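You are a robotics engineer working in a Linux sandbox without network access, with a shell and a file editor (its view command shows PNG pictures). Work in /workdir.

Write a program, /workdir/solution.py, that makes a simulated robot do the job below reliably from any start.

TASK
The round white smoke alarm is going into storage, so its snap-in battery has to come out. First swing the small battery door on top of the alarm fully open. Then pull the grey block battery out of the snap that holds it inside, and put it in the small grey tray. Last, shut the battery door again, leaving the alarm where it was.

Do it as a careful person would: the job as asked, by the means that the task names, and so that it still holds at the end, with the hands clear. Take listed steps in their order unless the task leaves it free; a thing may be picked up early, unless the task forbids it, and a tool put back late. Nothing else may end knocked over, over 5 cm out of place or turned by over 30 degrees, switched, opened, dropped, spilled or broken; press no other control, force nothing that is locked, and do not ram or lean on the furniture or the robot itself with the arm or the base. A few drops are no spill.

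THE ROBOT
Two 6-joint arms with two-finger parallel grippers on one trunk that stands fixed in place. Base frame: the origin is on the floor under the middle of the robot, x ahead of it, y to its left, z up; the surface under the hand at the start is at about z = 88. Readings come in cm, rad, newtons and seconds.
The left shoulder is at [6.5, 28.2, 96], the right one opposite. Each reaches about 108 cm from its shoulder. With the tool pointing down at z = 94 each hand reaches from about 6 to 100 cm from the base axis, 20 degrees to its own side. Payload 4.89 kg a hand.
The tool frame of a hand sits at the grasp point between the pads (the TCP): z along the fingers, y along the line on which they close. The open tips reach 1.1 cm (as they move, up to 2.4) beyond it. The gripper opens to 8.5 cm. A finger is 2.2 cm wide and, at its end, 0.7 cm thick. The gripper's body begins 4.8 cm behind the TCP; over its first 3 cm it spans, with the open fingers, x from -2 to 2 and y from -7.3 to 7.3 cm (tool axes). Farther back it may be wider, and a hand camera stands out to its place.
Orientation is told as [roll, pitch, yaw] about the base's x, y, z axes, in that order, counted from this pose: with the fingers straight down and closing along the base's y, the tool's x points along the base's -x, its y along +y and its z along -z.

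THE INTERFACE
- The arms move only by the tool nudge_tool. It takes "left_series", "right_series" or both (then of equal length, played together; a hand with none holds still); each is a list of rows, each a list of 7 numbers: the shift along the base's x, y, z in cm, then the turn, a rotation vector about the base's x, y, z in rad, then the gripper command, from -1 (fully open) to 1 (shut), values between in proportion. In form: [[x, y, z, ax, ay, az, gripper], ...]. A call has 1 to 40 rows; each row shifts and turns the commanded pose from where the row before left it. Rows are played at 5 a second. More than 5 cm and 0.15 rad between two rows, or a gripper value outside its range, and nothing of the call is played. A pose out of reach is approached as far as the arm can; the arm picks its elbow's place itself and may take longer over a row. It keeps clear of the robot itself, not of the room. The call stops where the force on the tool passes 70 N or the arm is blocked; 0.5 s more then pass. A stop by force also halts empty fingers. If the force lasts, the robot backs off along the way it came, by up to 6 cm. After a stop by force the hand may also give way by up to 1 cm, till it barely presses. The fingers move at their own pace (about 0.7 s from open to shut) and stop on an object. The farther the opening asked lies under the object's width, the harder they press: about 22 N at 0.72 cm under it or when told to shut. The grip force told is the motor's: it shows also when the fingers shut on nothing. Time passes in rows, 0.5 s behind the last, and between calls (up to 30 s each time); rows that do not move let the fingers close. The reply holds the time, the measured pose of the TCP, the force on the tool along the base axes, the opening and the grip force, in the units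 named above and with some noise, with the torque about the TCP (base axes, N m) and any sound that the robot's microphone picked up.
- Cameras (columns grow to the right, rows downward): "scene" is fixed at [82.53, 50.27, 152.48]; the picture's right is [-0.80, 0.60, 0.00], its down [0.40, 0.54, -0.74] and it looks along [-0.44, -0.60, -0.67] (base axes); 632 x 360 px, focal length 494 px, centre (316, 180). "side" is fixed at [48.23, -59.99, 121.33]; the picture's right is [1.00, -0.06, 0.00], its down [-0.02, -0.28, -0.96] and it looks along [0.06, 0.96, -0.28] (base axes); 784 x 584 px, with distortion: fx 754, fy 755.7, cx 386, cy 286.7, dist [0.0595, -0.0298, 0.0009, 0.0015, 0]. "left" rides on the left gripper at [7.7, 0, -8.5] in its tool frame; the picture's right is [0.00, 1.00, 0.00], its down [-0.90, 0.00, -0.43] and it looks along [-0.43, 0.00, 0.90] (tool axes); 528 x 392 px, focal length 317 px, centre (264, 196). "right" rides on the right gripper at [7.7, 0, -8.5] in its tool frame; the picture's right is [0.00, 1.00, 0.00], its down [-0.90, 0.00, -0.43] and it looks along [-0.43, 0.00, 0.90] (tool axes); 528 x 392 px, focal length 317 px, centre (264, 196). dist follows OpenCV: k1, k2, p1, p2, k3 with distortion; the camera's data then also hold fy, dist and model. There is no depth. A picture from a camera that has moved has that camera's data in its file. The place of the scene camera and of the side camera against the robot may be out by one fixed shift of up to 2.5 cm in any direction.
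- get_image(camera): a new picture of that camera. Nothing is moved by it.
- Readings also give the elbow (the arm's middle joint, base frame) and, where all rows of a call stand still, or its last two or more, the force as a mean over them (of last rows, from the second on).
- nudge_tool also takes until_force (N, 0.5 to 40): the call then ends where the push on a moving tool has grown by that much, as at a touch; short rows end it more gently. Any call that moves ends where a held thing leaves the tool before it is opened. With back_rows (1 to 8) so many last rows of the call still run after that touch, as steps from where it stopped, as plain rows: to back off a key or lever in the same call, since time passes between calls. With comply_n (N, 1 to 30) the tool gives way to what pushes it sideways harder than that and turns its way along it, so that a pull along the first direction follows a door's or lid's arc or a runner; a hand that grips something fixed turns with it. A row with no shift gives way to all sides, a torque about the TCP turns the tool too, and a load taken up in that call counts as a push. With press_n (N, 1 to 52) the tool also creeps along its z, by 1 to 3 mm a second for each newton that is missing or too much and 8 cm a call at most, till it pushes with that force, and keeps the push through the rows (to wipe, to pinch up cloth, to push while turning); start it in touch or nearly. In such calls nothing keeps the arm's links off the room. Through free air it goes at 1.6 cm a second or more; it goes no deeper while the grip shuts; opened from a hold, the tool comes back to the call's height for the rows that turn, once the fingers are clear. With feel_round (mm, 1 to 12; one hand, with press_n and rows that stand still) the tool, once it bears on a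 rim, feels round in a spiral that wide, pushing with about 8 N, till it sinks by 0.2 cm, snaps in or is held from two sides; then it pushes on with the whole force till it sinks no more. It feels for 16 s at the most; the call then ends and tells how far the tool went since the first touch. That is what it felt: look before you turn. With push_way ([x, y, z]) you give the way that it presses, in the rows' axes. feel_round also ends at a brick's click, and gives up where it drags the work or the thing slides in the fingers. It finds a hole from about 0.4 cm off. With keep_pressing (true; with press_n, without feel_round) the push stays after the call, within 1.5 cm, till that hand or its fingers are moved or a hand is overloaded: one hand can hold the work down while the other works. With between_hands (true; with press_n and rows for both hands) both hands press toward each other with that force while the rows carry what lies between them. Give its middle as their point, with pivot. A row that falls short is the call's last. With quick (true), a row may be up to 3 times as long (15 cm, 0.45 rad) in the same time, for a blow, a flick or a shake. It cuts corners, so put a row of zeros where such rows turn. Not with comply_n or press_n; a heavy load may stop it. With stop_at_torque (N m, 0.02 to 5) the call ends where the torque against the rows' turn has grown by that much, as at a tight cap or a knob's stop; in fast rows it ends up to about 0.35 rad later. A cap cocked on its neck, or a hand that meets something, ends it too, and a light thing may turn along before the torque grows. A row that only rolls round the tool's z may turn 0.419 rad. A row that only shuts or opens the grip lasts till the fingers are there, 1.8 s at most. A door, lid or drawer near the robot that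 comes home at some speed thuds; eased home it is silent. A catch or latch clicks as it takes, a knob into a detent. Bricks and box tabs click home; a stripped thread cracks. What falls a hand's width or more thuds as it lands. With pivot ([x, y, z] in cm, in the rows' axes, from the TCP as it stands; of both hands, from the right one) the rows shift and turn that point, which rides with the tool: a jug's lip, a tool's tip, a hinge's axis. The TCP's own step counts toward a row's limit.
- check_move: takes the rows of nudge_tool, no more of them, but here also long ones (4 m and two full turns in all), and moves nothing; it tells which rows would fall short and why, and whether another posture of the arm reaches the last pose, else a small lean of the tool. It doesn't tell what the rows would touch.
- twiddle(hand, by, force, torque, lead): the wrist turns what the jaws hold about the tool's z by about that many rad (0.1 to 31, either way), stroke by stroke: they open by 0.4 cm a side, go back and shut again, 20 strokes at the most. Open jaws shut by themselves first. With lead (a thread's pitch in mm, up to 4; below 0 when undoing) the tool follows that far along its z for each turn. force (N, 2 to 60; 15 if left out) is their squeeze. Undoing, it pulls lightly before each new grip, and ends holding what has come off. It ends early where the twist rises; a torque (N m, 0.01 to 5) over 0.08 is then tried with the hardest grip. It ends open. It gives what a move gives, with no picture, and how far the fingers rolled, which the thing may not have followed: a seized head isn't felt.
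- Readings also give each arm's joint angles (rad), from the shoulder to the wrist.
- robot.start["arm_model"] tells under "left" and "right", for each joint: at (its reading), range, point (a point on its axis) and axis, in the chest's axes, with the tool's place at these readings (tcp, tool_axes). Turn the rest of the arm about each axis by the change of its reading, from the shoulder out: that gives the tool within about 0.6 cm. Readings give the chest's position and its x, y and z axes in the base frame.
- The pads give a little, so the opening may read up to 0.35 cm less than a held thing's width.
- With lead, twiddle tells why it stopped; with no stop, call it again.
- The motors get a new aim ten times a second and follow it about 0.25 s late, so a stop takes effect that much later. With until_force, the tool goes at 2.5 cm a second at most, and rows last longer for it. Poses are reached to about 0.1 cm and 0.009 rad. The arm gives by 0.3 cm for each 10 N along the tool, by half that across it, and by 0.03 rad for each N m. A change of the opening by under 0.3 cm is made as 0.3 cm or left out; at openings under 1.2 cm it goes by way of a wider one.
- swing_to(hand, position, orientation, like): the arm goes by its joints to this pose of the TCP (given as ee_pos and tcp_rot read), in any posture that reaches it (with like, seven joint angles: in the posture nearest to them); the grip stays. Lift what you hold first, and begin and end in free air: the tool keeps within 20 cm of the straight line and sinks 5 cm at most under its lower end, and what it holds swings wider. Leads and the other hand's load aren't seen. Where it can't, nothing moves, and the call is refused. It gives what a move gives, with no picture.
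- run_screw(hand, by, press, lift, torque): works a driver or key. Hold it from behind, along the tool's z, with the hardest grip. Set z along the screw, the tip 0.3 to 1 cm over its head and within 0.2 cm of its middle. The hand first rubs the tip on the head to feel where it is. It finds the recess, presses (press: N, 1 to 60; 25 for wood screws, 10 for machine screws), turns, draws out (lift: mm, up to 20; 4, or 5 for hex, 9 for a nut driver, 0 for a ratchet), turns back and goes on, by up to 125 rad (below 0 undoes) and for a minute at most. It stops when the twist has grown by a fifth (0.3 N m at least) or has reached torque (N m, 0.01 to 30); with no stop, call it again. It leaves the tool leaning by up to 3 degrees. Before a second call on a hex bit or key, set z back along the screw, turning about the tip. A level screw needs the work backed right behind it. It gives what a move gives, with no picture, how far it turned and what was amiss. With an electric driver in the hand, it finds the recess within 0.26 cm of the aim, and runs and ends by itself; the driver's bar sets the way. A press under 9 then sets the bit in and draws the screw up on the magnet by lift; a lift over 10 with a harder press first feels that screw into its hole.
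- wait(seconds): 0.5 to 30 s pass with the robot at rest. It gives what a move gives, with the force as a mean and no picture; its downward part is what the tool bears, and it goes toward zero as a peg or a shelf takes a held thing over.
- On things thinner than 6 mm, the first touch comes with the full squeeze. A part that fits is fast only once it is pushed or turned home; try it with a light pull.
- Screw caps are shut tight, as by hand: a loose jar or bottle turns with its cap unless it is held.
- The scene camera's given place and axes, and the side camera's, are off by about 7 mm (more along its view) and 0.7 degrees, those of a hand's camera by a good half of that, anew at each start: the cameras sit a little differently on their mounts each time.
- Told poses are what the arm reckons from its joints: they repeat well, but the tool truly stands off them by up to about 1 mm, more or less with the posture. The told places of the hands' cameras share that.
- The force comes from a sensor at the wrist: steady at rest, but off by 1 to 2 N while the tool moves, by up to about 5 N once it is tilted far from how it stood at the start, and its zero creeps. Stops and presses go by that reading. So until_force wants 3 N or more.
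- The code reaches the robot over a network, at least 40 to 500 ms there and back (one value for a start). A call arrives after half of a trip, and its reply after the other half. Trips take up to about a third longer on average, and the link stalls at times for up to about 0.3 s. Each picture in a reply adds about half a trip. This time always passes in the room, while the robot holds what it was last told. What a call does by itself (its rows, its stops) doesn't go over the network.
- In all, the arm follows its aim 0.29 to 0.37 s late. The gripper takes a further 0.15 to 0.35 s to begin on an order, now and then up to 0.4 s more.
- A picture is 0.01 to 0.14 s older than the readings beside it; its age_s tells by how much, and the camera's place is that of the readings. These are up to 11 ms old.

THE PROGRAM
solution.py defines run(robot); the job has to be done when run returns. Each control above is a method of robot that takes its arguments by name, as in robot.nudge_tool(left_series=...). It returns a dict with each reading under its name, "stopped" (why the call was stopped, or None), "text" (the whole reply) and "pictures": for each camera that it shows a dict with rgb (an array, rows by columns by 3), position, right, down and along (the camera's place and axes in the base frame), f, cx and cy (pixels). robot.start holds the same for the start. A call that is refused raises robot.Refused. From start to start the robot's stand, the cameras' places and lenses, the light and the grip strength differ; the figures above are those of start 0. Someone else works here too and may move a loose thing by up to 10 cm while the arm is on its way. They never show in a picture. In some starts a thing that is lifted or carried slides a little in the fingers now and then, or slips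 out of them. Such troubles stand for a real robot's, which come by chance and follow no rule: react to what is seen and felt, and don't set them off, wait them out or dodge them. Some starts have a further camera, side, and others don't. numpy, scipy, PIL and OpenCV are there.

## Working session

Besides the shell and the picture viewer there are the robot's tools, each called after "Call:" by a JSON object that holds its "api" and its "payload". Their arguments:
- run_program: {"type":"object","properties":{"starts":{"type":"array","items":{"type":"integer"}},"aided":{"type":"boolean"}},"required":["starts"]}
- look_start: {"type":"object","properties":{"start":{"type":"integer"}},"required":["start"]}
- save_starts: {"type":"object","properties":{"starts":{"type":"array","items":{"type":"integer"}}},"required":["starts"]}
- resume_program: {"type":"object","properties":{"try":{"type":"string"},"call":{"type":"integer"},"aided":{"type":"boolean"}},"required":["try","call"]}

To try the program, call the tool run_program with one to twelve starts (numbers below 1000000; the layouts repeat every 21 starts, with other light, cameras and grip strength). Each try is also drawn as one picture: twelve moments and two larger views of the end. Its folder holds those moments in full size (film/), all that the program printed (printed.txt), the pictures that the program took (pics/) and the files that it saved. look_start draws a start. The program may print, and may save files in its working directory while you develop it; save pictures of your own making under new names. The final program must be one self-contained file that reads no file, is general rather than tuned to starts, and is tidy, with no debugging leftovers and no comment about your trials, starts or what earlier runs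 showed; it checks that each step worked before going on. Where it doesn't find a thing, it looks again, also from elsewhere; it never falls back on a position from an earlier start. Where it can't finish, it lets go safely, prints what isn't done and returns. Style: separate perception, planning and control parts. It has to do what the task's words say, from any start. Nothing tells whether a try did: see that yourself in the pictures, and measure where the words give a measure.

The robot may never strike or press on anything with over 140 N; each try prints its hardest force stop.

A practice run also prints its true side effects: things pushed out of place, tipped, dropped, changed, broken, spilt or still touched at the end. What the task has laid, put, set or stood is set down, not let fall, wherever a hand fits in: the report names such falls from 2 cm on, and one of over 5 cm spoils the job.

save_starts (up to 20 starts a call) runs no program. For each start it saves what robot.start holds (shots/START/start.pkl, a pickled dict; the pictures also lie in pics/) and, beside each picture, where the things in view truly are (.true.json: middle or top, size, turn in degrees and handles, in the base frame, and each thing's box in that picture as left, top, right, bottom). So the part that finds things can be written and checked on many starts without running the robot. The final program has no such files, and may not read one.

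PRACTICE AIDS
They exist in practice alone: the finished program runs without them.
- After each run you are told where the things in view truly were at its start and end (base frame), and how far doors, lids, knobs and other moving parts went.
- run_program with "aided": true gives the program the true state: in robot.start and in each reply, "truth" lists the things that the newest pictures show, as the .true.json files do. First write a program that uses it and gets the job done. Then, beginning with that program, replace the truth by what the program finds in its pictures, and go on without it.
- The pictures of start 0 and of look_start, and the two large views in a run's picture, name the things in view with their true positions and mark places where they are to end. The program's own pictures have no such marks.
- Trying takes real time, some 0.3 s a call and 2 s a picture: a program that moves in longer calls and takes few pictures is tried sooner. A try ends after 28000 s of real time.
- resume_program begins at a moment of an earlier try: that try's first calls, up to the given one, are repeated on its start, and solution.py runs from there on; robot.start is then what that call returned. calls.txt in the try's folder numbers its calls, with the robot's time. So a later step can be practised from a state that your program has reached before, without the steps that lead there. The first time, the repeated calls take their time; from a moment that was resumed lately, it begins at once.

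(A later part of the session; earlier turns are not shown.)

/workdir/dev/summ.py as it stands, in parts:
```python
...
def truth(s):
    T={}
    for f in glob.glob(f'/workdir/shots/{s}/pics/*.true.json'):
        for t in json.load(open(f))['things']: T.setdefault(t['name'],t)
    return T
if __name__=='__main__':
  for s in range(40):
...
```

View /workdir/dev/m.png

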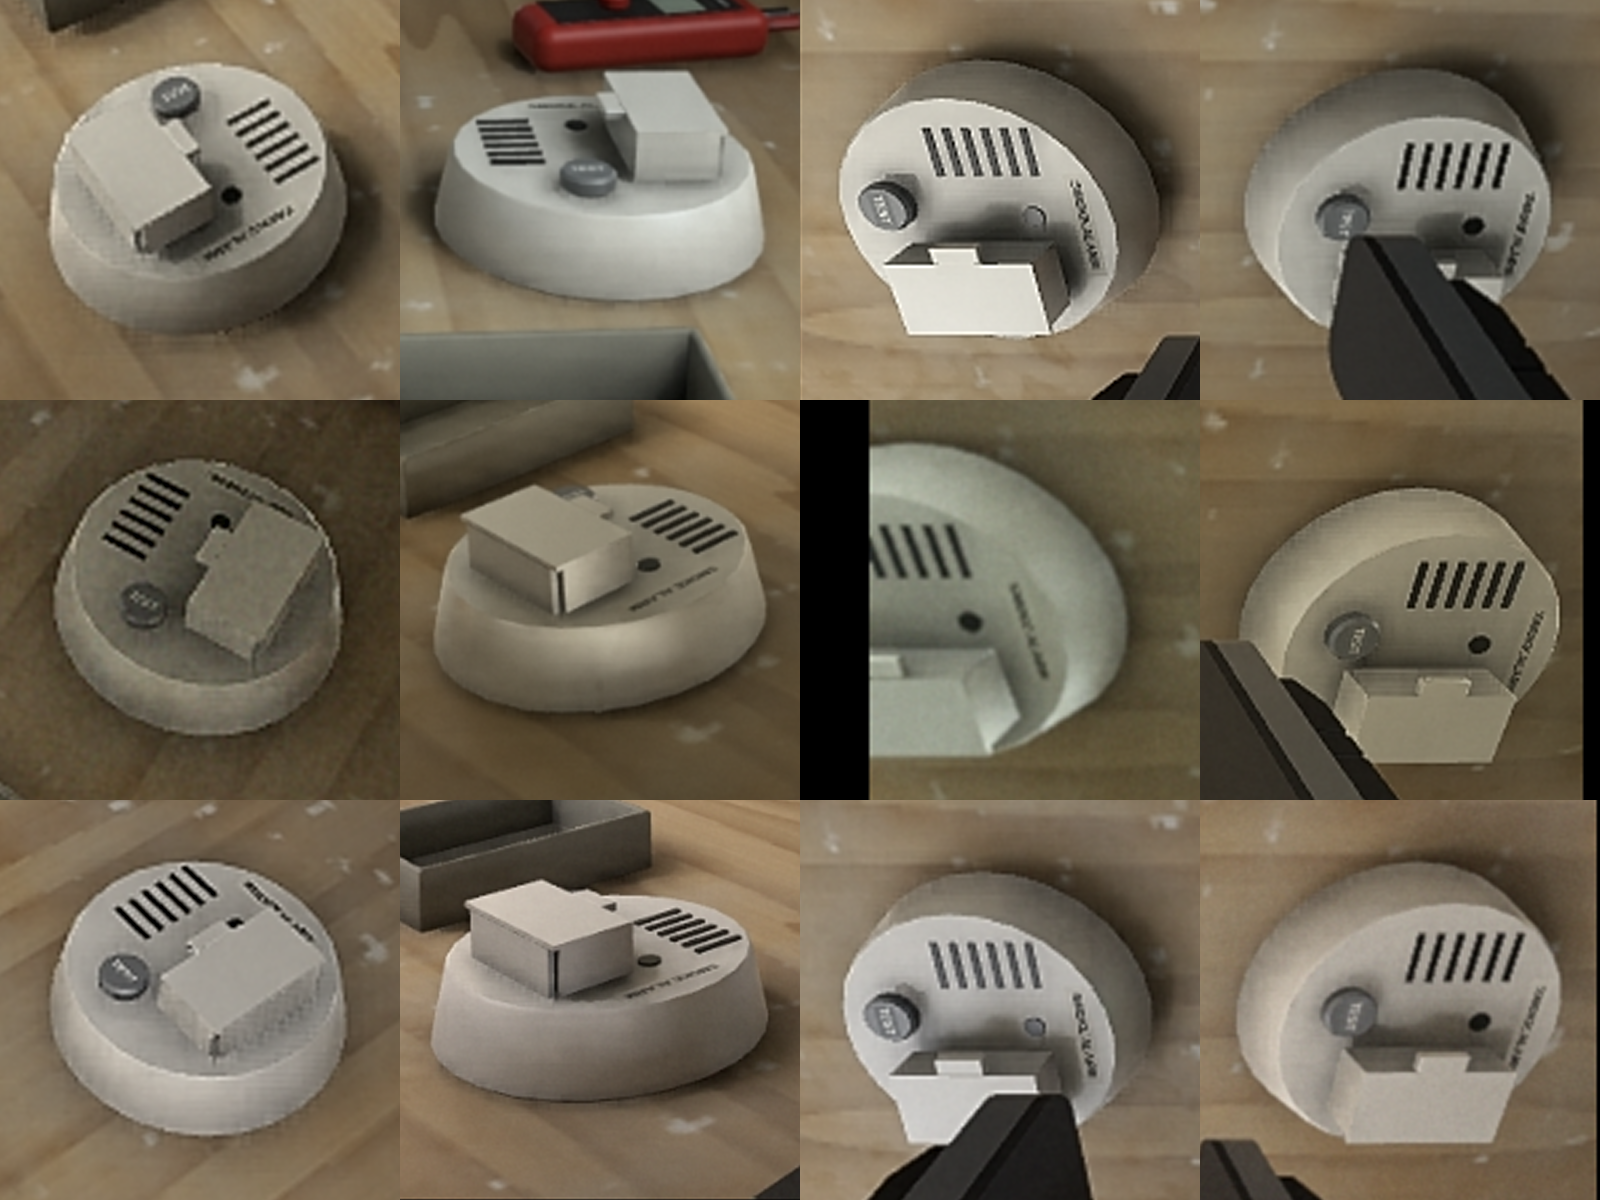

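View /workdir/dev/m2.png

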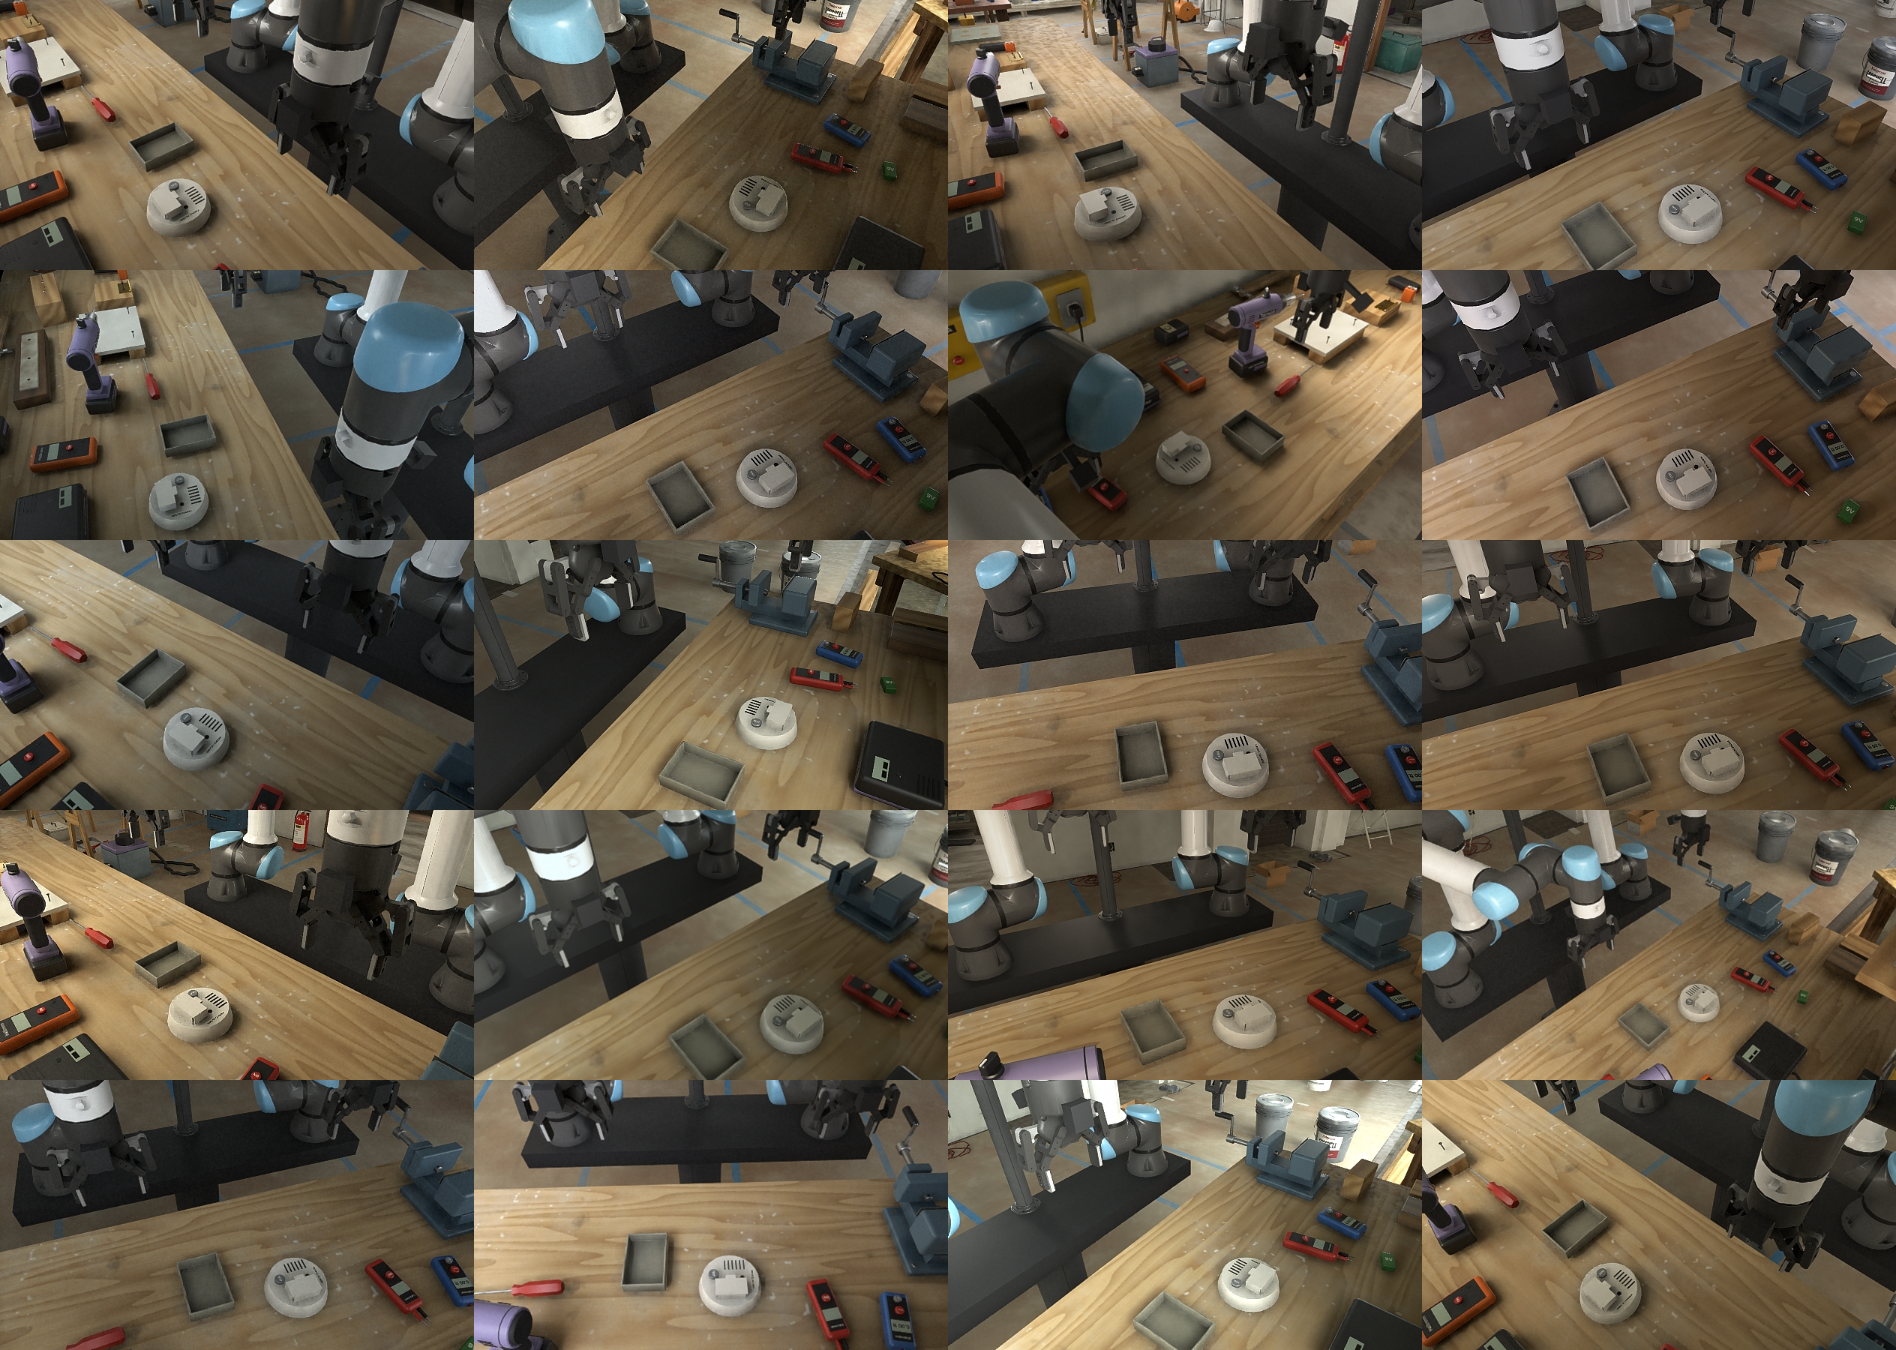

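```bash
cd /workdir; cat > dev/lib.py <<'E'
import numpy as np, pickle, math
from scipy.spatial.transform import Rotation as Rot
R0=np.diag([-1.,1.,-1.])
def rpy(r,p,y): return Rot.from_euler('xyz',[r,p,y]).as_matrix()@R0
class Bot:
    def __init__(s,robot):
        s.r=robot; s.last=robot.start; s.grip={'left':-1,'right':-1}; s.n=0; s.truth={}
        s.upd(robot.start)
    def upd(s,rep):
        if 'left_ee_pos' in rep: s.last=rep
        for t in (rep.get('truth') or []) if not isinstance(rep.get('truth'),dict) else rep['truth'].get('things',[]):
            s.truth[t['name']]=t
        return rep
    def pos(s,h): return np.array(s.last[h+'_ee_pos'],float)
    def rot(s,h): return rpy(*s.last[h+'_tcp_rot'])
    def rows(s,h,wps,step=3.0,astep=0.14):
        p,R=s.pos(h),s.rot(h); rows=[]
        for (p1,R1,g) in wps:
            p1=np.array(p1,float); R1=R if R1 is None else R1
            if g is None: g=s.grip[h]
            s.grip[h]=g
            d=p1-p; w=Rot.from_matrix(R1@R.T).as_rotvec()
            n=max(1,math.ceil(np.linalg.norm(d)/step),math.ceil(np.linalg.norm(w)/astep))
            rows+=[[*map(float,d/n),*map(float,w/n),float(g)]]*n
            p,R=p1,R1
        return rows
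    def path(s,h,wps,step=3.0,astep=0.14,hold=0,**kw):
        rows=s.rows(h,wps,step,astep)+[[0,0,0,0,0,0,float(s.grip[h])]]*hold
        while rows:
            rep=s.upd(s.r.nudge_tool(**{h+'_series':rows[:40]},**kw)); rows=rows[40:]
            s.show(h)
            if rep['stopped']: print('   STOP',rep['stopped']); break
        return rep
    def go(s,h,p,R=None,g=None,**kw): return s.path(h,[(p,R,g)],**kw)
    def show(s,h):
        l=s.last
        d=s.truth.get('smoke alarm battery door',{}).get('now'); a=s.truth.get('smoke alarm',{})
        print(f"t={l['time']} {h} p={l[h+'_ee_pos']} r={l[h+'_tcp_rot']} F={l[h+'_ft_force']} T={l[h+'_torque']} gap={l[h+'_finger_gap']} gf={l[h+'_finger_force']} door={d} alarm={a.get('centre')} {a.get('yaw')} {a.get('tilt')}",[x for x in l['text'].split('\n') if 'sound' in x or 'heard' in x], list(l.get('pictures',{})))
    def pic(s,cam):
        rep=s.upd(s.r.get_image(camera=cam)); return rep['pictures'][cam]
E
cat > dev/mk.sh <<'E'
#!/bin/bash
cat /workdir/dev/lib.py /workdir/dev/$1 > /workdir/solution.py
E
chmod +x dev/mk.sh
cat > dev/e1.py <<'E'
def run(robot):
    b=Bot(robot)
    print(type(robot.start['truth']))
    A=np.array(b.truth['smoke alarm']['centre']); A[2]=0
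    rep=b.go('right',A+[-2,0,104],rpy(0,0,0))
    print(rep['text']); print(rep.keys())
    rep=robot.get_image(camera='right'); print(rep['text'],rep.keys())
    b.go('right',A+[0,0,98],rpy(0,0,0)); b.pic('right')
    b.go('right',A+[1,0,104],rpy(0,0.44,0)); b.pic('right')
    b.go('right',A+[0,0,102],rpy(0,-0.5,0)); b.pic('right')
    b.go('right',A+[0,0,98.5],rpy(0,-0.5,0)); b.pic('right')
    b.go('right',A+[2,0,100],rpy(0,0,0))
    b.go('right',A+[2,-1,98],rpy(0,-0.5,1.57)); b.pic('right')
    b.go('right',A+[2,-1,98],rpy(0,0,2.6)); b.pic('right')
    b.pic('side')
E
dev/mk.sh e1.py
```

```text
(no output)
```

Call:
{"api": "run_program", "payload": {"starts": [0], "aided": true}}

```text
start 0: the program ran to its end; ended at 20 s after 16 calls; force stops 0; side effects: none; picture: runs/003_start0/film.png
truly, at the start (base frame, cm): smoke alarm battery door middle [64.9, 7.0, 92.8], turned to -0.0 degrees (shut 0.0, open 120.0); smoke alarm middle [63.0, 7.0, 90.5], turned 0.0 degrees; screw tray middle [57.0, -11.0, 89.5], turned 0.0 degrees; voltage tester power key middle [67.5, 25.7, 91.1], slid to -0.0 (shut 0.0, open 0.4); laser measure clear key middle [68.3, 39.7, 91.3], slid to -0.0 (shut 0.0, open 0.4); vise jaw middle [44.5, 52.0, 97.0], slid to 0.0 (shut 0.0, open 6.6); voltage tester middle [70.7, 26.3, 89.3], turned -80.0 degrees; laser measure measure key middle [70.6, 39.2, 91.3], slid to -0.0 (shut 0.0, open 0.4); laser measure middle [72.0, 39.0, 89.4], turned -100.0 degrees; smoke alarm test key middle [61.8, 3.6, 91.6], slid to -0.0 (shut 0.0, open 0.4); vise handle middle [33.5, 52.0, 97.9], turned to 0.0 degrees (shut 0.0, open 2970.0); driver clutch middle [76.5, -35.0, 111.9], turned to 120.0 degrees (shut 0.0, open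 120.0); cross head screwdriver middle [63.0, -38.0, 89.4], turned 3.0 degrees; cordless driver middle [76.9, -32.8, 101.7], turned 170.0 degrees; plinth block middle [70.0, 58.0, 92.0], turned 85.0 degrees; new nine volt battery middle [85.0, 32.0, 88.8], turned 20.0 degrees
truly, at the end (base frame, cm): smoke alarm battery door middle [64.9, 7.0, 92.8], turned to -0.0 degrees (shut 0.0, open 120.0); smoke alarm middle [63.0, 7.0, 90.5], turned 0.0 degrees; screw tray middle [57.0, -11.0, 89.5], turned 0.0 degrees; smoke alarm test key middle [61.8, 3.6, 91.6], slid to -0.0 (shut 0.0, open 0.4); voltage tester power key middle [67.5, 25.7, 91.1], slid to -0.0 (shut 0.0, open 0.4); voltage tester middle [70.7, 26.3, 89.3], turned -80.0 degrees; battery charger middle [89.0, 6.0, 90.5], turned -90.0 degrees; stud finder power key middle [85.2, -13.8, 91.5], slid to -0.0 (shut 0.0, open 0.4); laser measure clear key middle [68.3, 39.7, 91.3], slid to -0.0 (shut 0.0, open 0.4); vise jaw middle [44.5, 52.0, 97.0], slid to 0.0 (shut 0.0, open 6.6); laser measure measure key middle [70.6, 39.2, 91.3], slid to -0.0 (shut 0.0, open 0.4); stud finder middle [87.0, -14.0, 89.5], turned -95.0 degrees; laser measure middle [72.0, 39.0, 89.4], turned -100.0 degrees; new nine volt battery middle [85.0, 32.0, 88.8], turned 20.0 degrees; vise handle middle [33.5, 52.0, 97.9], turned to 0.0 degrees (shut 0.0, open 2970.0); plinth block middle [70.0, 58.0, 92.0], turned 85.0 degrees
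truly, parts that move: smoke alarm battery door turns from 0 (shut) to 120 (open) degrees: -0 at the start, -0 to -0 on the way, -0 at the end; voltage tester power key slides from 0 (shut) to 4 (open) mm: -0 at the start, -0 to -0 on the way, -0 at the end; laser measure clear key slides from 0 (shut) to 4 (open) mm: -0 at the start, -0 to -0 on the way, -0 at the end; vise jaw slides from 0 (shut) to 66 (open) mm: 0 at the start, 0 to 0 on the way, 0 at the end; laser measure measure key slides from 0 (shut) to 4 (open) mm: -0 at the start, -0 to -0 on the way, -0 at the end; smoke alarm test key slides from 0 (shut) to 4 (open) mm: -0 at the start, -0 to -0 on the way, -0 at the end; vise handle turns from 0 (shut) to 2970 (open) degrees: 0 at the start, 0 to 0 on the way, 0 at the end; driver clutch turns from 0 (shut) to 120 (open) degrees: 120 at the start, 120 to 120 on the way, 120 at the end
2, 0.0, 0.0] F=[-0.5, -1.8, -1.0] T=[0.27, -0.09, 0.01] gap=8.52 gf=0.0 door=-0.0 alarm=[63.0, 7.0, 90.5] 0.0 0 [] []
time: 2.8
left_ee_pos: [53.8, 30.38, 115.41]
left_tcp_rot: [0.0, 0.0, 0.0]
left_ft_force: [0.3, 0.7, 0.4]
left_torque: [-0.11, 0.03, -0.01]
left_finger_gap: 8.52
left_finger_force: 0.1
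left_joint angles: [-0.037, -0.044, 0.0, 1.585, 1.541, 1.571, -0.037]
left_elbow: [4.19, 41.2, 138.5]
right_ee_pos: [61.02, 6.95, 104.0]
right_tcp_rot: [-0.002, 0.0, 0.0]
right_ft_force: [-0.5, -1.8, -1.0]
right_torque: [0.27, -0.09, 0.01]
right_finger_gap: 8.52
right_finger_force: 0.0
right_joint angles: [0.545, 0.583, 0.0, 1.072, 1.655, 1.573, 0.545]
right_elbow: [25.63, -29.3, 131.5]
right joints allow a turn about the tool's z of: [2.443, -3.491]
chest position: [0.01, 0.02, 96.0]
chest axes: [[1.0, 0.0001, 0.0], [-0.0001, 1.0, -0.0001], [0.0, 0.0001, 1.0]]
dict_keys(['stopped', 'text', 'time', 'left_ee_pos', 'left_tcp_rot', 'left_ft_force', 'left_torque', 'left_finger_gap', 'left_finger_force', 'left_joint angles', 'left_elbow', 'right_ee_pos', 'right_tcp_rot', 'right_ft_force', 'right_torque', 'right_finger_gap', 'right_finger_force', 'right_joint angles', 'right_elbow', "right joints allow a turn about the tool's z of", 'chest position', 'chest axes', 'truth', 'pictures'])
taken dict_keys(['stopped', 'text', 'taken', 'truth', 'pictures'])
t=4.7 right p=[63.08, 7.01, 98.03] r=[0.0, 0.0, 0.0] F=[0.1, -0.7, 0.1] T=[0.09, 0.01, 0.0] gap=8.52 gf=0.0 door=-0.0 alarm=[63.0, 7.0, 90.5] 0.0 0 [] []
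t=6.8 right p=[63.97, 7.0, 103.99] r=[0.005, 0.44, 0.003] F=[0.0, -0.9, -0.3] T=[0.1, 0.07, -0.04] gap=8.52 gf=0.2 door=-0.0 alarm=[63.0, 7.0, 90.5] 0.0 0 [] []
t=9.4 right p=[62.93, 6.99, 102.02] r=[-0.003, -0.498, 0.001] F=[0.5, 0.3, -1.5] T=[0.0, -0.09, -0.01] gap=8.52 gf=0.2 door=-0.0 alarm=[63.0, 7.0, 90.5] 0.0 0 [] []
t=10.9 right p=[63.05, 7.07, 98.49] r=[0.005, -0.505, -0.002] F=[-0.5, -0.8, -0.8] T=[0.12, -0.16, 0.06] gap=8.52 gf=0.0 door=-0.0 alarm=[63.0, 7.0, 90.5] 0.0 0 [] []
t=13.1 right p=[65.0, 6.99, 100.0] r=[-0.002, 0.004, 0.0] F=[0.3, -1.2, -0.9] T=[0.17, 0.05, -0.01] gap=8.52 gf=0.0 door=-0.0 alarm=[63.0, 7.0, 90.5] 0.0 0 [] []
t=16.4 right p=[65.01, 5.97, 97.96] r=[-0.002, -0.499, 1.569] F=[1.1, -1.4, 0.5] T=[0.07, 0.17, 0.11] gap=8.52 gf=0.1 door=-0.0 alarm=[63.0, 7.0, 90.5] 0.0 0 [] []
t=19.4 right p=[64.99, 5.98, 97.94] r=[0.002, 0.002, 2.604] F=[0.1, -0.3, -0.2] T=[0.03, 0.02, 0.0] gap=8.52 gf=0.0 door=-0.0 alarm=[63.0, 7.0, 90.5] 0.0 0 [] []
```

```bash
cd /workdir; ls runs/003_start0 runs/003_start0/*/; cat runs/003_start0/calls.txt; cat > dev/grid.py <<'E'
import sys,glob,cv2,numpy as np
def grid(fs,out,cols=3,scale=1.0):
    ims=[cv2.imread(f) for f in fs]
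    h,w=int(392*scale),int(528*scale)
    res=[]
    for f,i in zip(fs,ims):
        k=min(w/i.shape[1],h/i.shape[0]); i=cv2.resize(i,None,fx=k,fy=k,interpolation=cv2.INTER_CUBIC if k>1 else cv2.INTER_AREA)
        c=np.zeros((h,w,3),np.uint8); c[:min(h,i.shape[0]),:min(w,i.shape[1])]=i[:h,:w]
        cv2.putText(c,'/'.join(f.split('/')[-3::2]),(3,14),0,0.45,(0,255,255),1); res.append(c)
    while len(res)%cols: res.append(np.zeros((h,w,3),np.uint8))
    cv2.imwrite(out,np.vstack([np.hstack(res[i:i+cols]) for i in range(0,len(res),cols)]))
if __name__=='__main__':
    grid(sys.argv[3:],'/workdir/dev/g.png',int(sys.argv[1]),float(sys.argv[2]))
E
python3 dev/grid.py 3 1.2 $(ls runs/003_start0/pics/*.png | grep -v 000_)
```

```text
runs/003_start0:
calls.txt
film
film.png
pics
printed.txt
solution.py

runs/003_start0/film/:
00_0s.png
01_0s.png
02_7s.png
03_7s.png
04_7s.png
05_13s.png
06_13s.png
07_19s.png
08_19s.png
09_19s.png
10_20s.png
11_20s.png

runs/003_start0/pics/:
000_left.json
000_left.png
000_right.json
000_right.png
000_scene.json
000_scene.png
000_side.json
000_side.png
002_right.json
002_right.png
004_right.json
004_right.png
007_right.json
007_right.png
009_right.json
009_right.png
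011_right.json
011_right.png
015_right.json
015_right.png
018_right.json
018_right.png
019_side.json
019_side.png
1 2.8 s nudge_tool
2 3.0 s get_image
3 4.7 s nudge_tool
4 4.8 s get_image
5 6.8 s nudge_tool
6 7.0 s get_image
7 9.4 s nudge_tool
8 9.6 s get_image
9 10.9 s nudge_tool
10 11.2 s get_image
11 13.1 s nudge_tool
12 16.4 s nudge_tool
13 16.6 s get_image
14 19.4 s nudge_tool
15 19.6 s get_image
16 19.9 s get_image
```

View /workdir/dev/g.png

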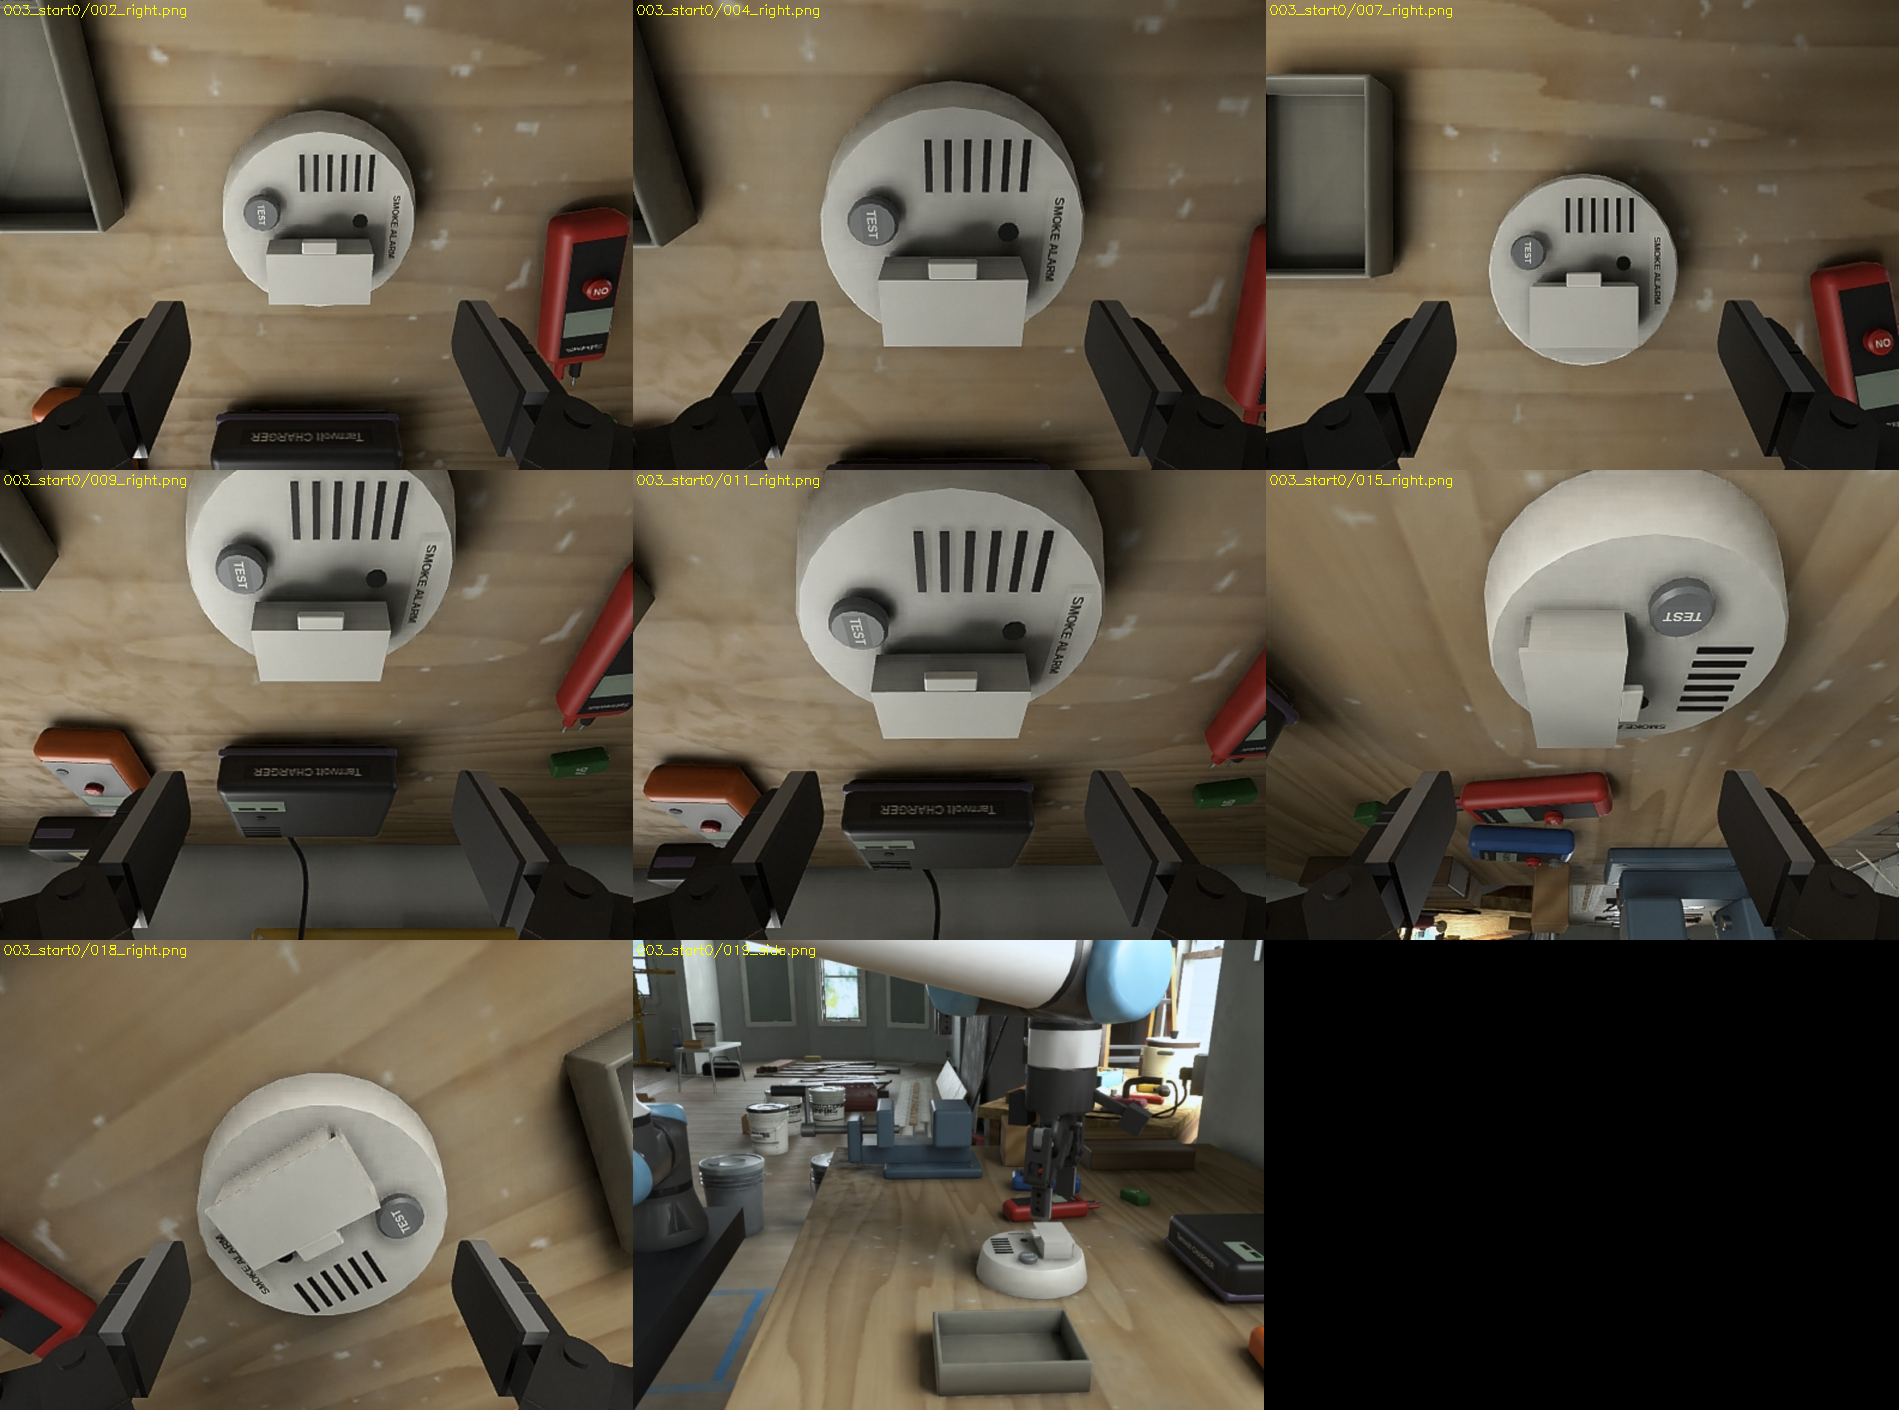

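```bash
cd /workdir; cat > dev/rect.py <<'E'
import sys,json,cv2,numpy as np
def load(f):
    c=json.load(open(f.replace('.png','.json'))); c={k:(np.array(v) if isinstance(v,list) else v) for k,v in c.items()}
    c['rgb']=cv2.imread(f)[:,:,::-1].copy(); return c
def proj(c,P):
    d=P-c['position']; z=d@c['along']; x=(d@c['right'])/z; y=(d@c['down'])/z
    if 'dist' in c:
        k1,k2,p1,p2,k3=c['dist']; r2=x*x+y*y; g=1+k1*r2+k2*r2*r2+k3*r2**3
        x,y=x*g+2*p1*x*y+p2*(r2+2*x*x),y*g+p1*(r2+2*y*y)+2*p2*x*y
    return c['cx']+c['f']*x-0.5,c['cy']+c.get('fy',c['f'])*y-0.5
def rect(c,ctr,z,half=7,res=0.02,grid=True):
    n=int(2*half/res); a=(np.arange(n)+.5)*res-half
    X,Y=np.meshgrid(ctr[0]+a,ctr[1]+a,indexing='ij')
    u,v=proj(c,np.stack([X,Y,np.full_like(X,z)],-1))
    im=cv2.remap(c['rgb'],u.astype('f4'),v.astype('f4'),cv2.INTER_CUBIC)[:,:,::-1].copy()
    if grid:
      for k in range(-int(half)+1,int(half)):
        p=int((k+half)/res)
        for q in range(-int(half)+1,int(half)):
            cv2.drawMarker(im,(p,int((q+half)/res)),(0,0,255),cv2.MARKER_CROSS,5)
        cv2.putText(im,str(k),(p-5,12),0,0.4,(0,255,255),1);cv2.putText(im,str(k),(0,p+4),0,0.4,(0,255,255),1)
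    return im
if __name__=='__main__':
    d='runs/003_start0/pics/'
    rows=[]
    for z in (91.2,93.3):
        rows.append(np.hstack([rect(load(d+f+'_right.png'),(63,7),z,res=0.022) for f in ('004','007','015')]))
    cv2.imwrite('dev/g.png',np.vstack(rows))
E
python3 dev/rect.py
```

```text
(no output)
```

View /workdir/dev/g.png

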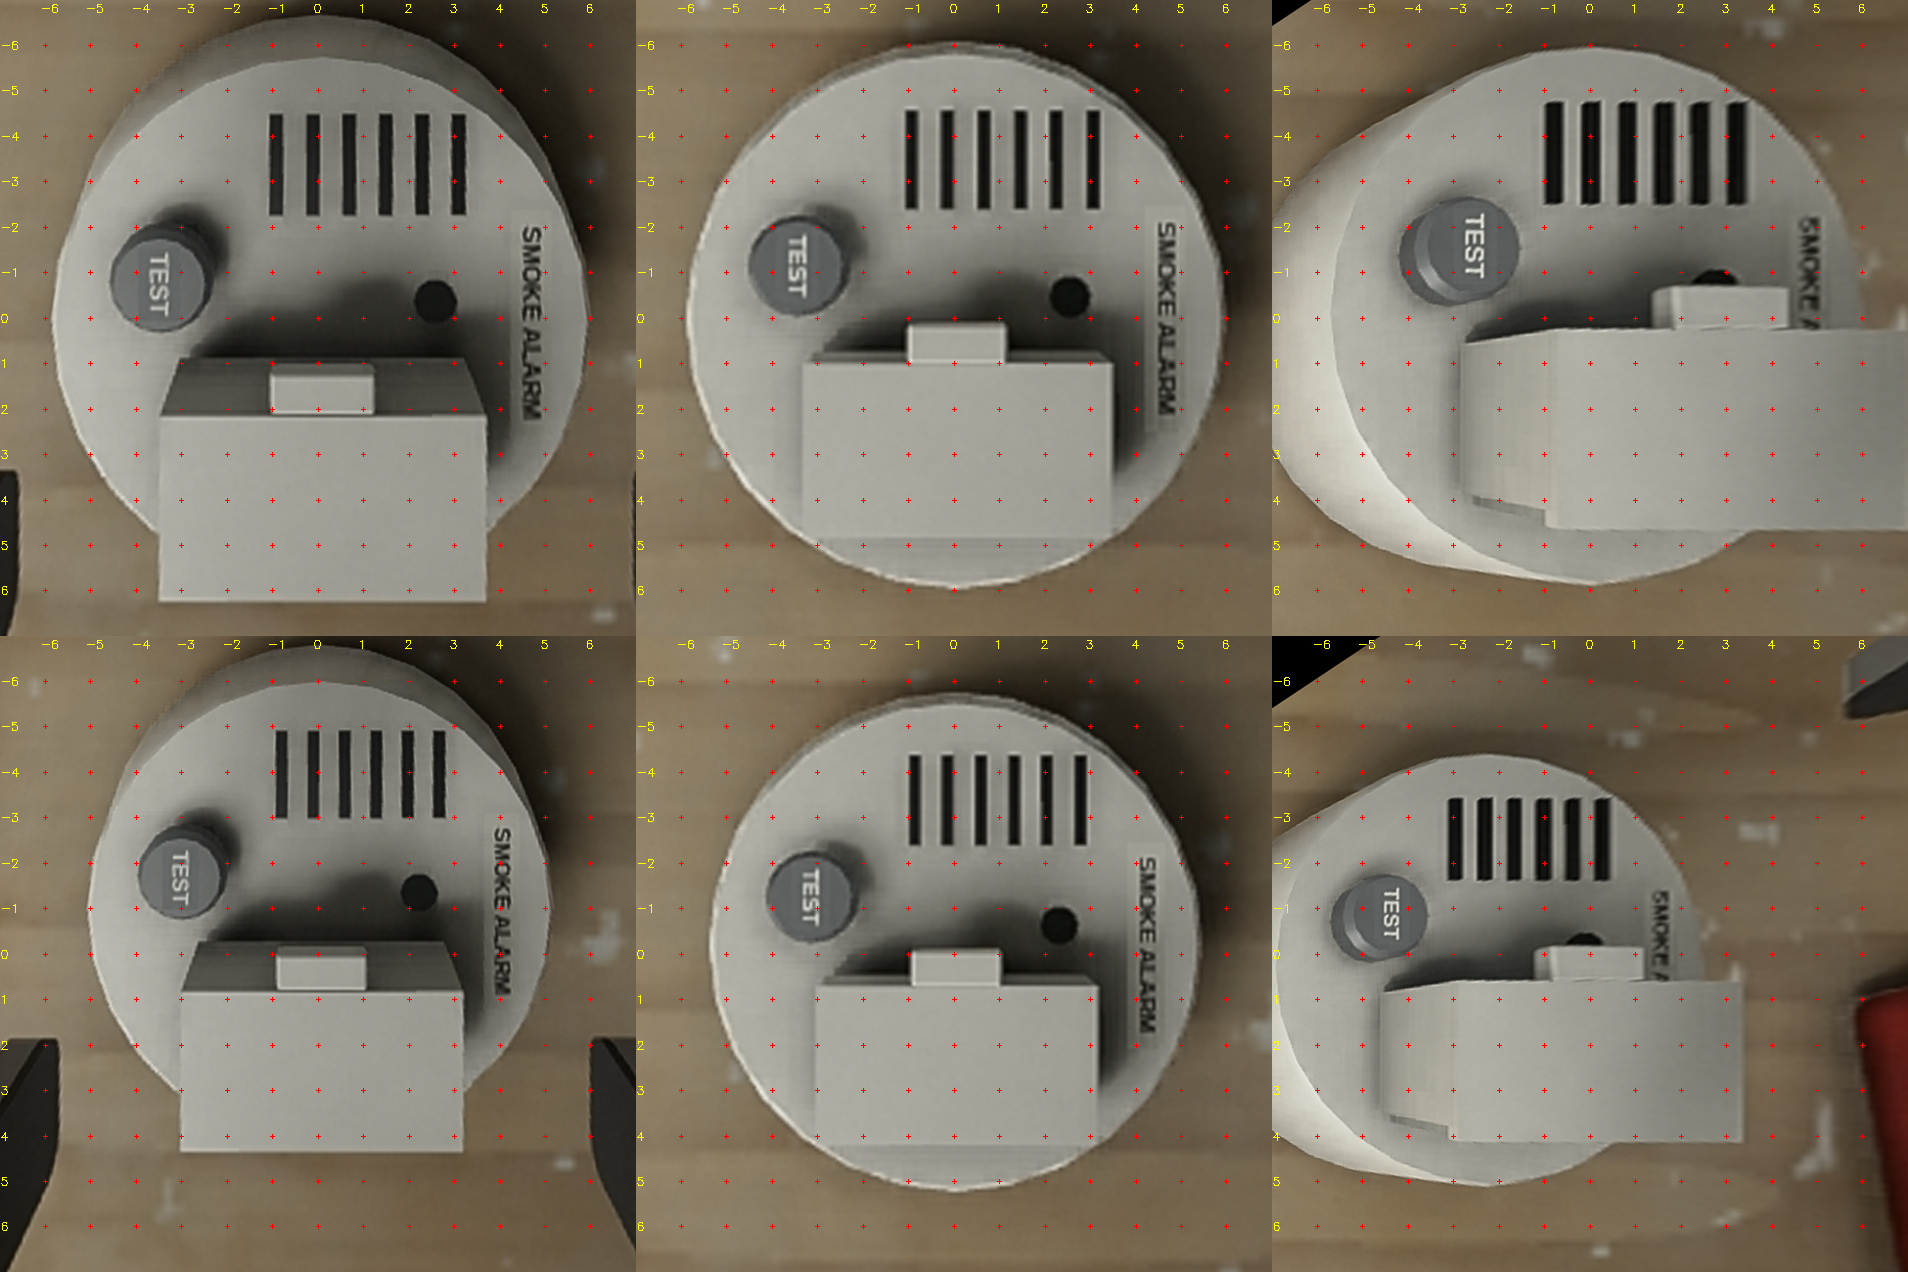

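```bash
cd /workdir; cat > dev/e2.py <<'E'
def Ry(a): return Rot.from_rotvec([0,a,0]).as_matrix()
def gcmd(gap): return 1-2*gap/8.5
def run(robot):
    b=Bot(robot)
    A=np.array(b.truth['smoke alarm']['centre']); A[2]=88
    H=A+[4.2,0,5.2]
    R=rpy(0,-0.5,0); z=R[:,2]
    tip=A+[1.9,0,4.3]
    P=tip-1.9*z
    b.go('right',P-6*z,R); b.pic('right')
    b.go('right',P,R,g=gcmd(7.6),step=1); b.pic('side')
    b.go('right',P,R,g=gcmd(5.8),hold=4); b.pic('side');b.pic('right')
    for a in (5,10,20,40,60):
        Q=Ry(np.radians(a))
        b.go('right',H+Q@(P-H),Q@R,astep=0.06,hold=3); b.pic('side')
    b.go('right',H+Q@(P-H),Q@R,g=-1,hold=4); b.pic('side'); b.pic('right')
    b.go('right',H+Q@(P-H)+[0,0,5],Q@R); b.pic('side')
    b.go('right',A+[0,0,13],rpy(0,-0.4,0)); b.pic('right')
E
dev/mk.sh e2.py
```

```text
(no output)
```

Call:
{"api": "run_program", "payload": {"starts": [0], "aided": true}}

```text
start 0: the program ran to its end; ended at 29 s after 24 calls; force stops 0; side effects: none; picture: runs/004_start0/film.png
truly, at the start (base frame, cm): smoke alarm battery door middle [64.9, 7.0, 92.8], turned to -0.0 degrees (shut 0.0, open 120.0); smoke alarm middle [63.0, 7.0, 90.5], turned 0.0 degrees; screw tray middle [57.0, -11.0, 89.5], turned 0.0 degrees; voltage tester power key middle [67.5, 25.7, 91.1], slid to -0.0 (shut 0.0, open 0.4); laser measure clear key middle [68.3, 39.7, 91.3], slid to -0.0 (shut 0.0, open 0.4); vise jaw middle [44.5, 52.0, 97.0], slid to 0.0 (shut 0.0, open 6.6); voltage tester middle [70.7, 26.3, 89.3], turned -80.0 degrees; laser measure measure key middle [70.6, 39.2, 91.3], slid to -0.0 (shut 0.0, open 0.4); laser measure middle [72.0, 39.0, 89.4], turned -100.0 degrees; smoke alarm test key middle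 [61.8, 3.6, 91.6], slid to -0.0 (shut 0.0, open 0.4); vise handle middle [33.5, 52.0, 97.9], turned to 0.0 degrees (shut 0.0, open 2970.0); driver clutch middle [76.5, -35.0, 111.9], turned to 120.0 degrees (shut 0.0, open 120.0); cross head screwdriver middle [63.0, -38.0, 89.4], turned 3.0 degrees; cordless driver middle [76.9, -32.8, 101.7], turned 170.0 degrees; plinth block middle [70.0, 58.0, 92.0], turned 85.0 degrees; new nine volt battery middle [85.0, 32.0, 88.8], turned 20.0 degrees
truly, at the end (base frame, cm): smoke alarm battery door middle [65.5, 7.0, 95.0], turned to 59.1 degrees (shut 0.0, open 120.0); smoke alarm middle [62.9, 7.0, 90.5], turned 0.0 degrees; old nine volt battery middle [65.3, 7.0, 92.1], turned 0.0 degrees; screw tray middle [57.0, -11.0, 89.5], turned 0.0 degrees; smoke alarm test key middle [61.7, 3.6, 91.6], slid to -0.0 (shut 0.0, open 0.4); voltage tester power key middle [67.5, 25.7, 91.1], slid to -0.0 (shut 0.0, open 0.4); voltage tester middle [70.7, 26.3, 89.3], turned -80.0 degrees; battery charger middle [89.0, 6.0, 90.5], turned -90.0 degrees; laser measure clear key middle [68.3, 39.7, 91.3], slid to -0.0 (shut 0.0, open 0.4); vise jaw middle [44.5, 52.0, 97.0], slid to 0.0 (shut 0.0, open 6.6); laser measure measure key middle [70.6, 39.2, 91.3], slid to -0.0 (shut 0.0, open 0.4); stud finder power key middle [85.2, -13.8, 91.5], slid to -0.0 (shut 0.0, open 0.4); laser measure middle [72.0, 39.0, 89.4], turned -100.0 degrees; stud finder middle [87.0, -14.0, 89.5], turned -95.0 degrees; vise handle middle [33.5, 52.0, 97.9], turned to 0.0 degrees (shut 0.0, open 2970.0); new nine volt battery middle [85.0, 32.0, 88.8], turned 20.0 degrees
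truly, parts that move: smoke alarm battery door turns from 0 (shut) to 120 (open) degrees: -0 at the start, -0 to 59.1 on the way, 59.1 at the end; voltage tester power key slides from 0 (shut) to 4 (open) mm: -0 at the start, -0 to -0 on the way, -0 at the end; laser measure clear key slides from 0 (shut) to 4 (open) mm: -0 at the start, -0 to -0 on the way, -0 at the end; vise jaw slides from 0 (shut) to 66 (open) mm: 0 at the start, 0 to 0 on the way, 0 at the end; laser measure measure key slides from 0 (shut) to 4 (open) mm: -0 at the start, -0 to -0 on the way, -0 at the end; smoke alarm test key slides from 0 (shut) to 4 (open) mm: -0 at the start, -0 to -0 on the way, -0 at the end; vise handle turns from 0 (shut) to 2970 (open) degrees: 0 at the start, 0 to 0 on the way, 0 at the end; driver clutch turns from 0 (shut) to 120 (open) degrees: 120 at the start, 120 to 120 on the way, 120 at the end
t=3.0 right p=[61.08, 7.0, 99.26] r=[-0.004, -0.496, -0.002] F=[-0.7, -1.0, -0.8] T=[0.14, -0.19, 0.08] gap=8.52 gf=0.0 door=-0.0 alarm=[63.0, 7.0, 90.5] 0.0 0 [] []
t=5.6 right p=[64.03, 7.01, 93.93] r=[0.003, -0.501, 0.003] F=[0.4, -0.3, -1.0] T=[0.05, -0.08, 0.04] gap=7.59 gf=0.0 door=-0.0 alarm=[63.0, 7.0, 90.5] 0.0 0 [] []
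t=8.6 right p=[64.03, 7.02, 93.94] r=[0.004, -0.501, -0.005] F=[0.2, -0.7, -0.5] T=[0.09, -0.08, 0.09] gap=6.21 gf=21.4 door=0.0 alarm=[63.0, 7.0, 90.5] 0.0 0 [] []
t=11.2 right p=[64.06, 6.99, 94.25] r=[0.002, -0.412, 0.003] F=[0.5, -0.3, -1.0] T=[0.12, -0.05, -0.01] gap=6.21 gf=21.5 door=5.2 alarm=[63.0, 7.0, 90.6] 0.0 0 [] []
t=13.4 right p=[64.13, 7.03, 94.49] r=[0.0, -0.33, -0.002] F=[0.1, -0.4, 0.1] T=[0.28, -0.08, 0.02] gap=6.21 gf=21.4 door=9.8 alarm=[62.9, 7.0, 90.6] 0.0 0 [] []
t=15.8 right p=[64.51, 7.01, 95.03] r=[0.004, -0.148, -0.002] F=[0.3, -0.2, -1.4] T=[0.21, 0.06, 0.02] gap=6.21 gf=21.4 door=20.2 alarm=[63.1, 7.0, 90.6] 0.0 0 [] []
t=18.8 right p=[65.27, 6.93, 95.92] r=[-0.007, 0.201, 0.002] F=[0.0, -1.2, -1.1] T=[0.21, -0.01, -0.04] gap=6.21 gf=21.6 door=40.2 alarm=[63.0, 6.9, 90.6] 0.0 1 [] []
t=21.8 right p=[66.09, 6.98, 96.35] r=[0.005, 0.531, 0.002] F=[0.4, 1.2, 2.7] T=[-0.02, -0.01, 0.01] gap=6.21 gf=21.5 door=59.1 alarm=[62.9, 7.0, 90.5] 0.0 0 [] []
t=23.9 right p=[66.08, 6.97, 96.24] r=[0.005, 0.531, 0.002] F=[-0.5, 0.0, -0.4] T=[-0.01, 0.02, 0.02] gap=8.52 gf=0.1 door=59.1 alarm=[62.9, 7.0, 90.5] 0.0 0 [] []
t=25.8 right p=[65.95, 6.79, 97.05] r=[0.007, 0.531, 0.002] F=[0.1, -0.5, -0.9] T=[0.06, 0.12, -0.04] gap=8.52 gf=0.0 door=59.1 alarm=[62.9, 7.0, 90.5] 0.0 0 [] []
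t=28.5 right p=[63.02, 7.09, 100.91] r=[-0.001, -0.398, -0.004] F=[-0.1, -0.6, -0.5] T=[0.1, -0.09, 0.03] gap=8.52 gf=0.0 door=59.1 alarm=[62.9, 7.0, 90.5] 0.0 0 [] []
```

```bash
cd /workdir; python3 dev/grid.py 3 1.2 $(ls runs/004_start0/pics/*.png | grep -v 000_ | sed -n '1p;3p;4p;8,20p'); python3 - <<'E'
import pickle,numpy as np
E
```

```text
(no output)
```

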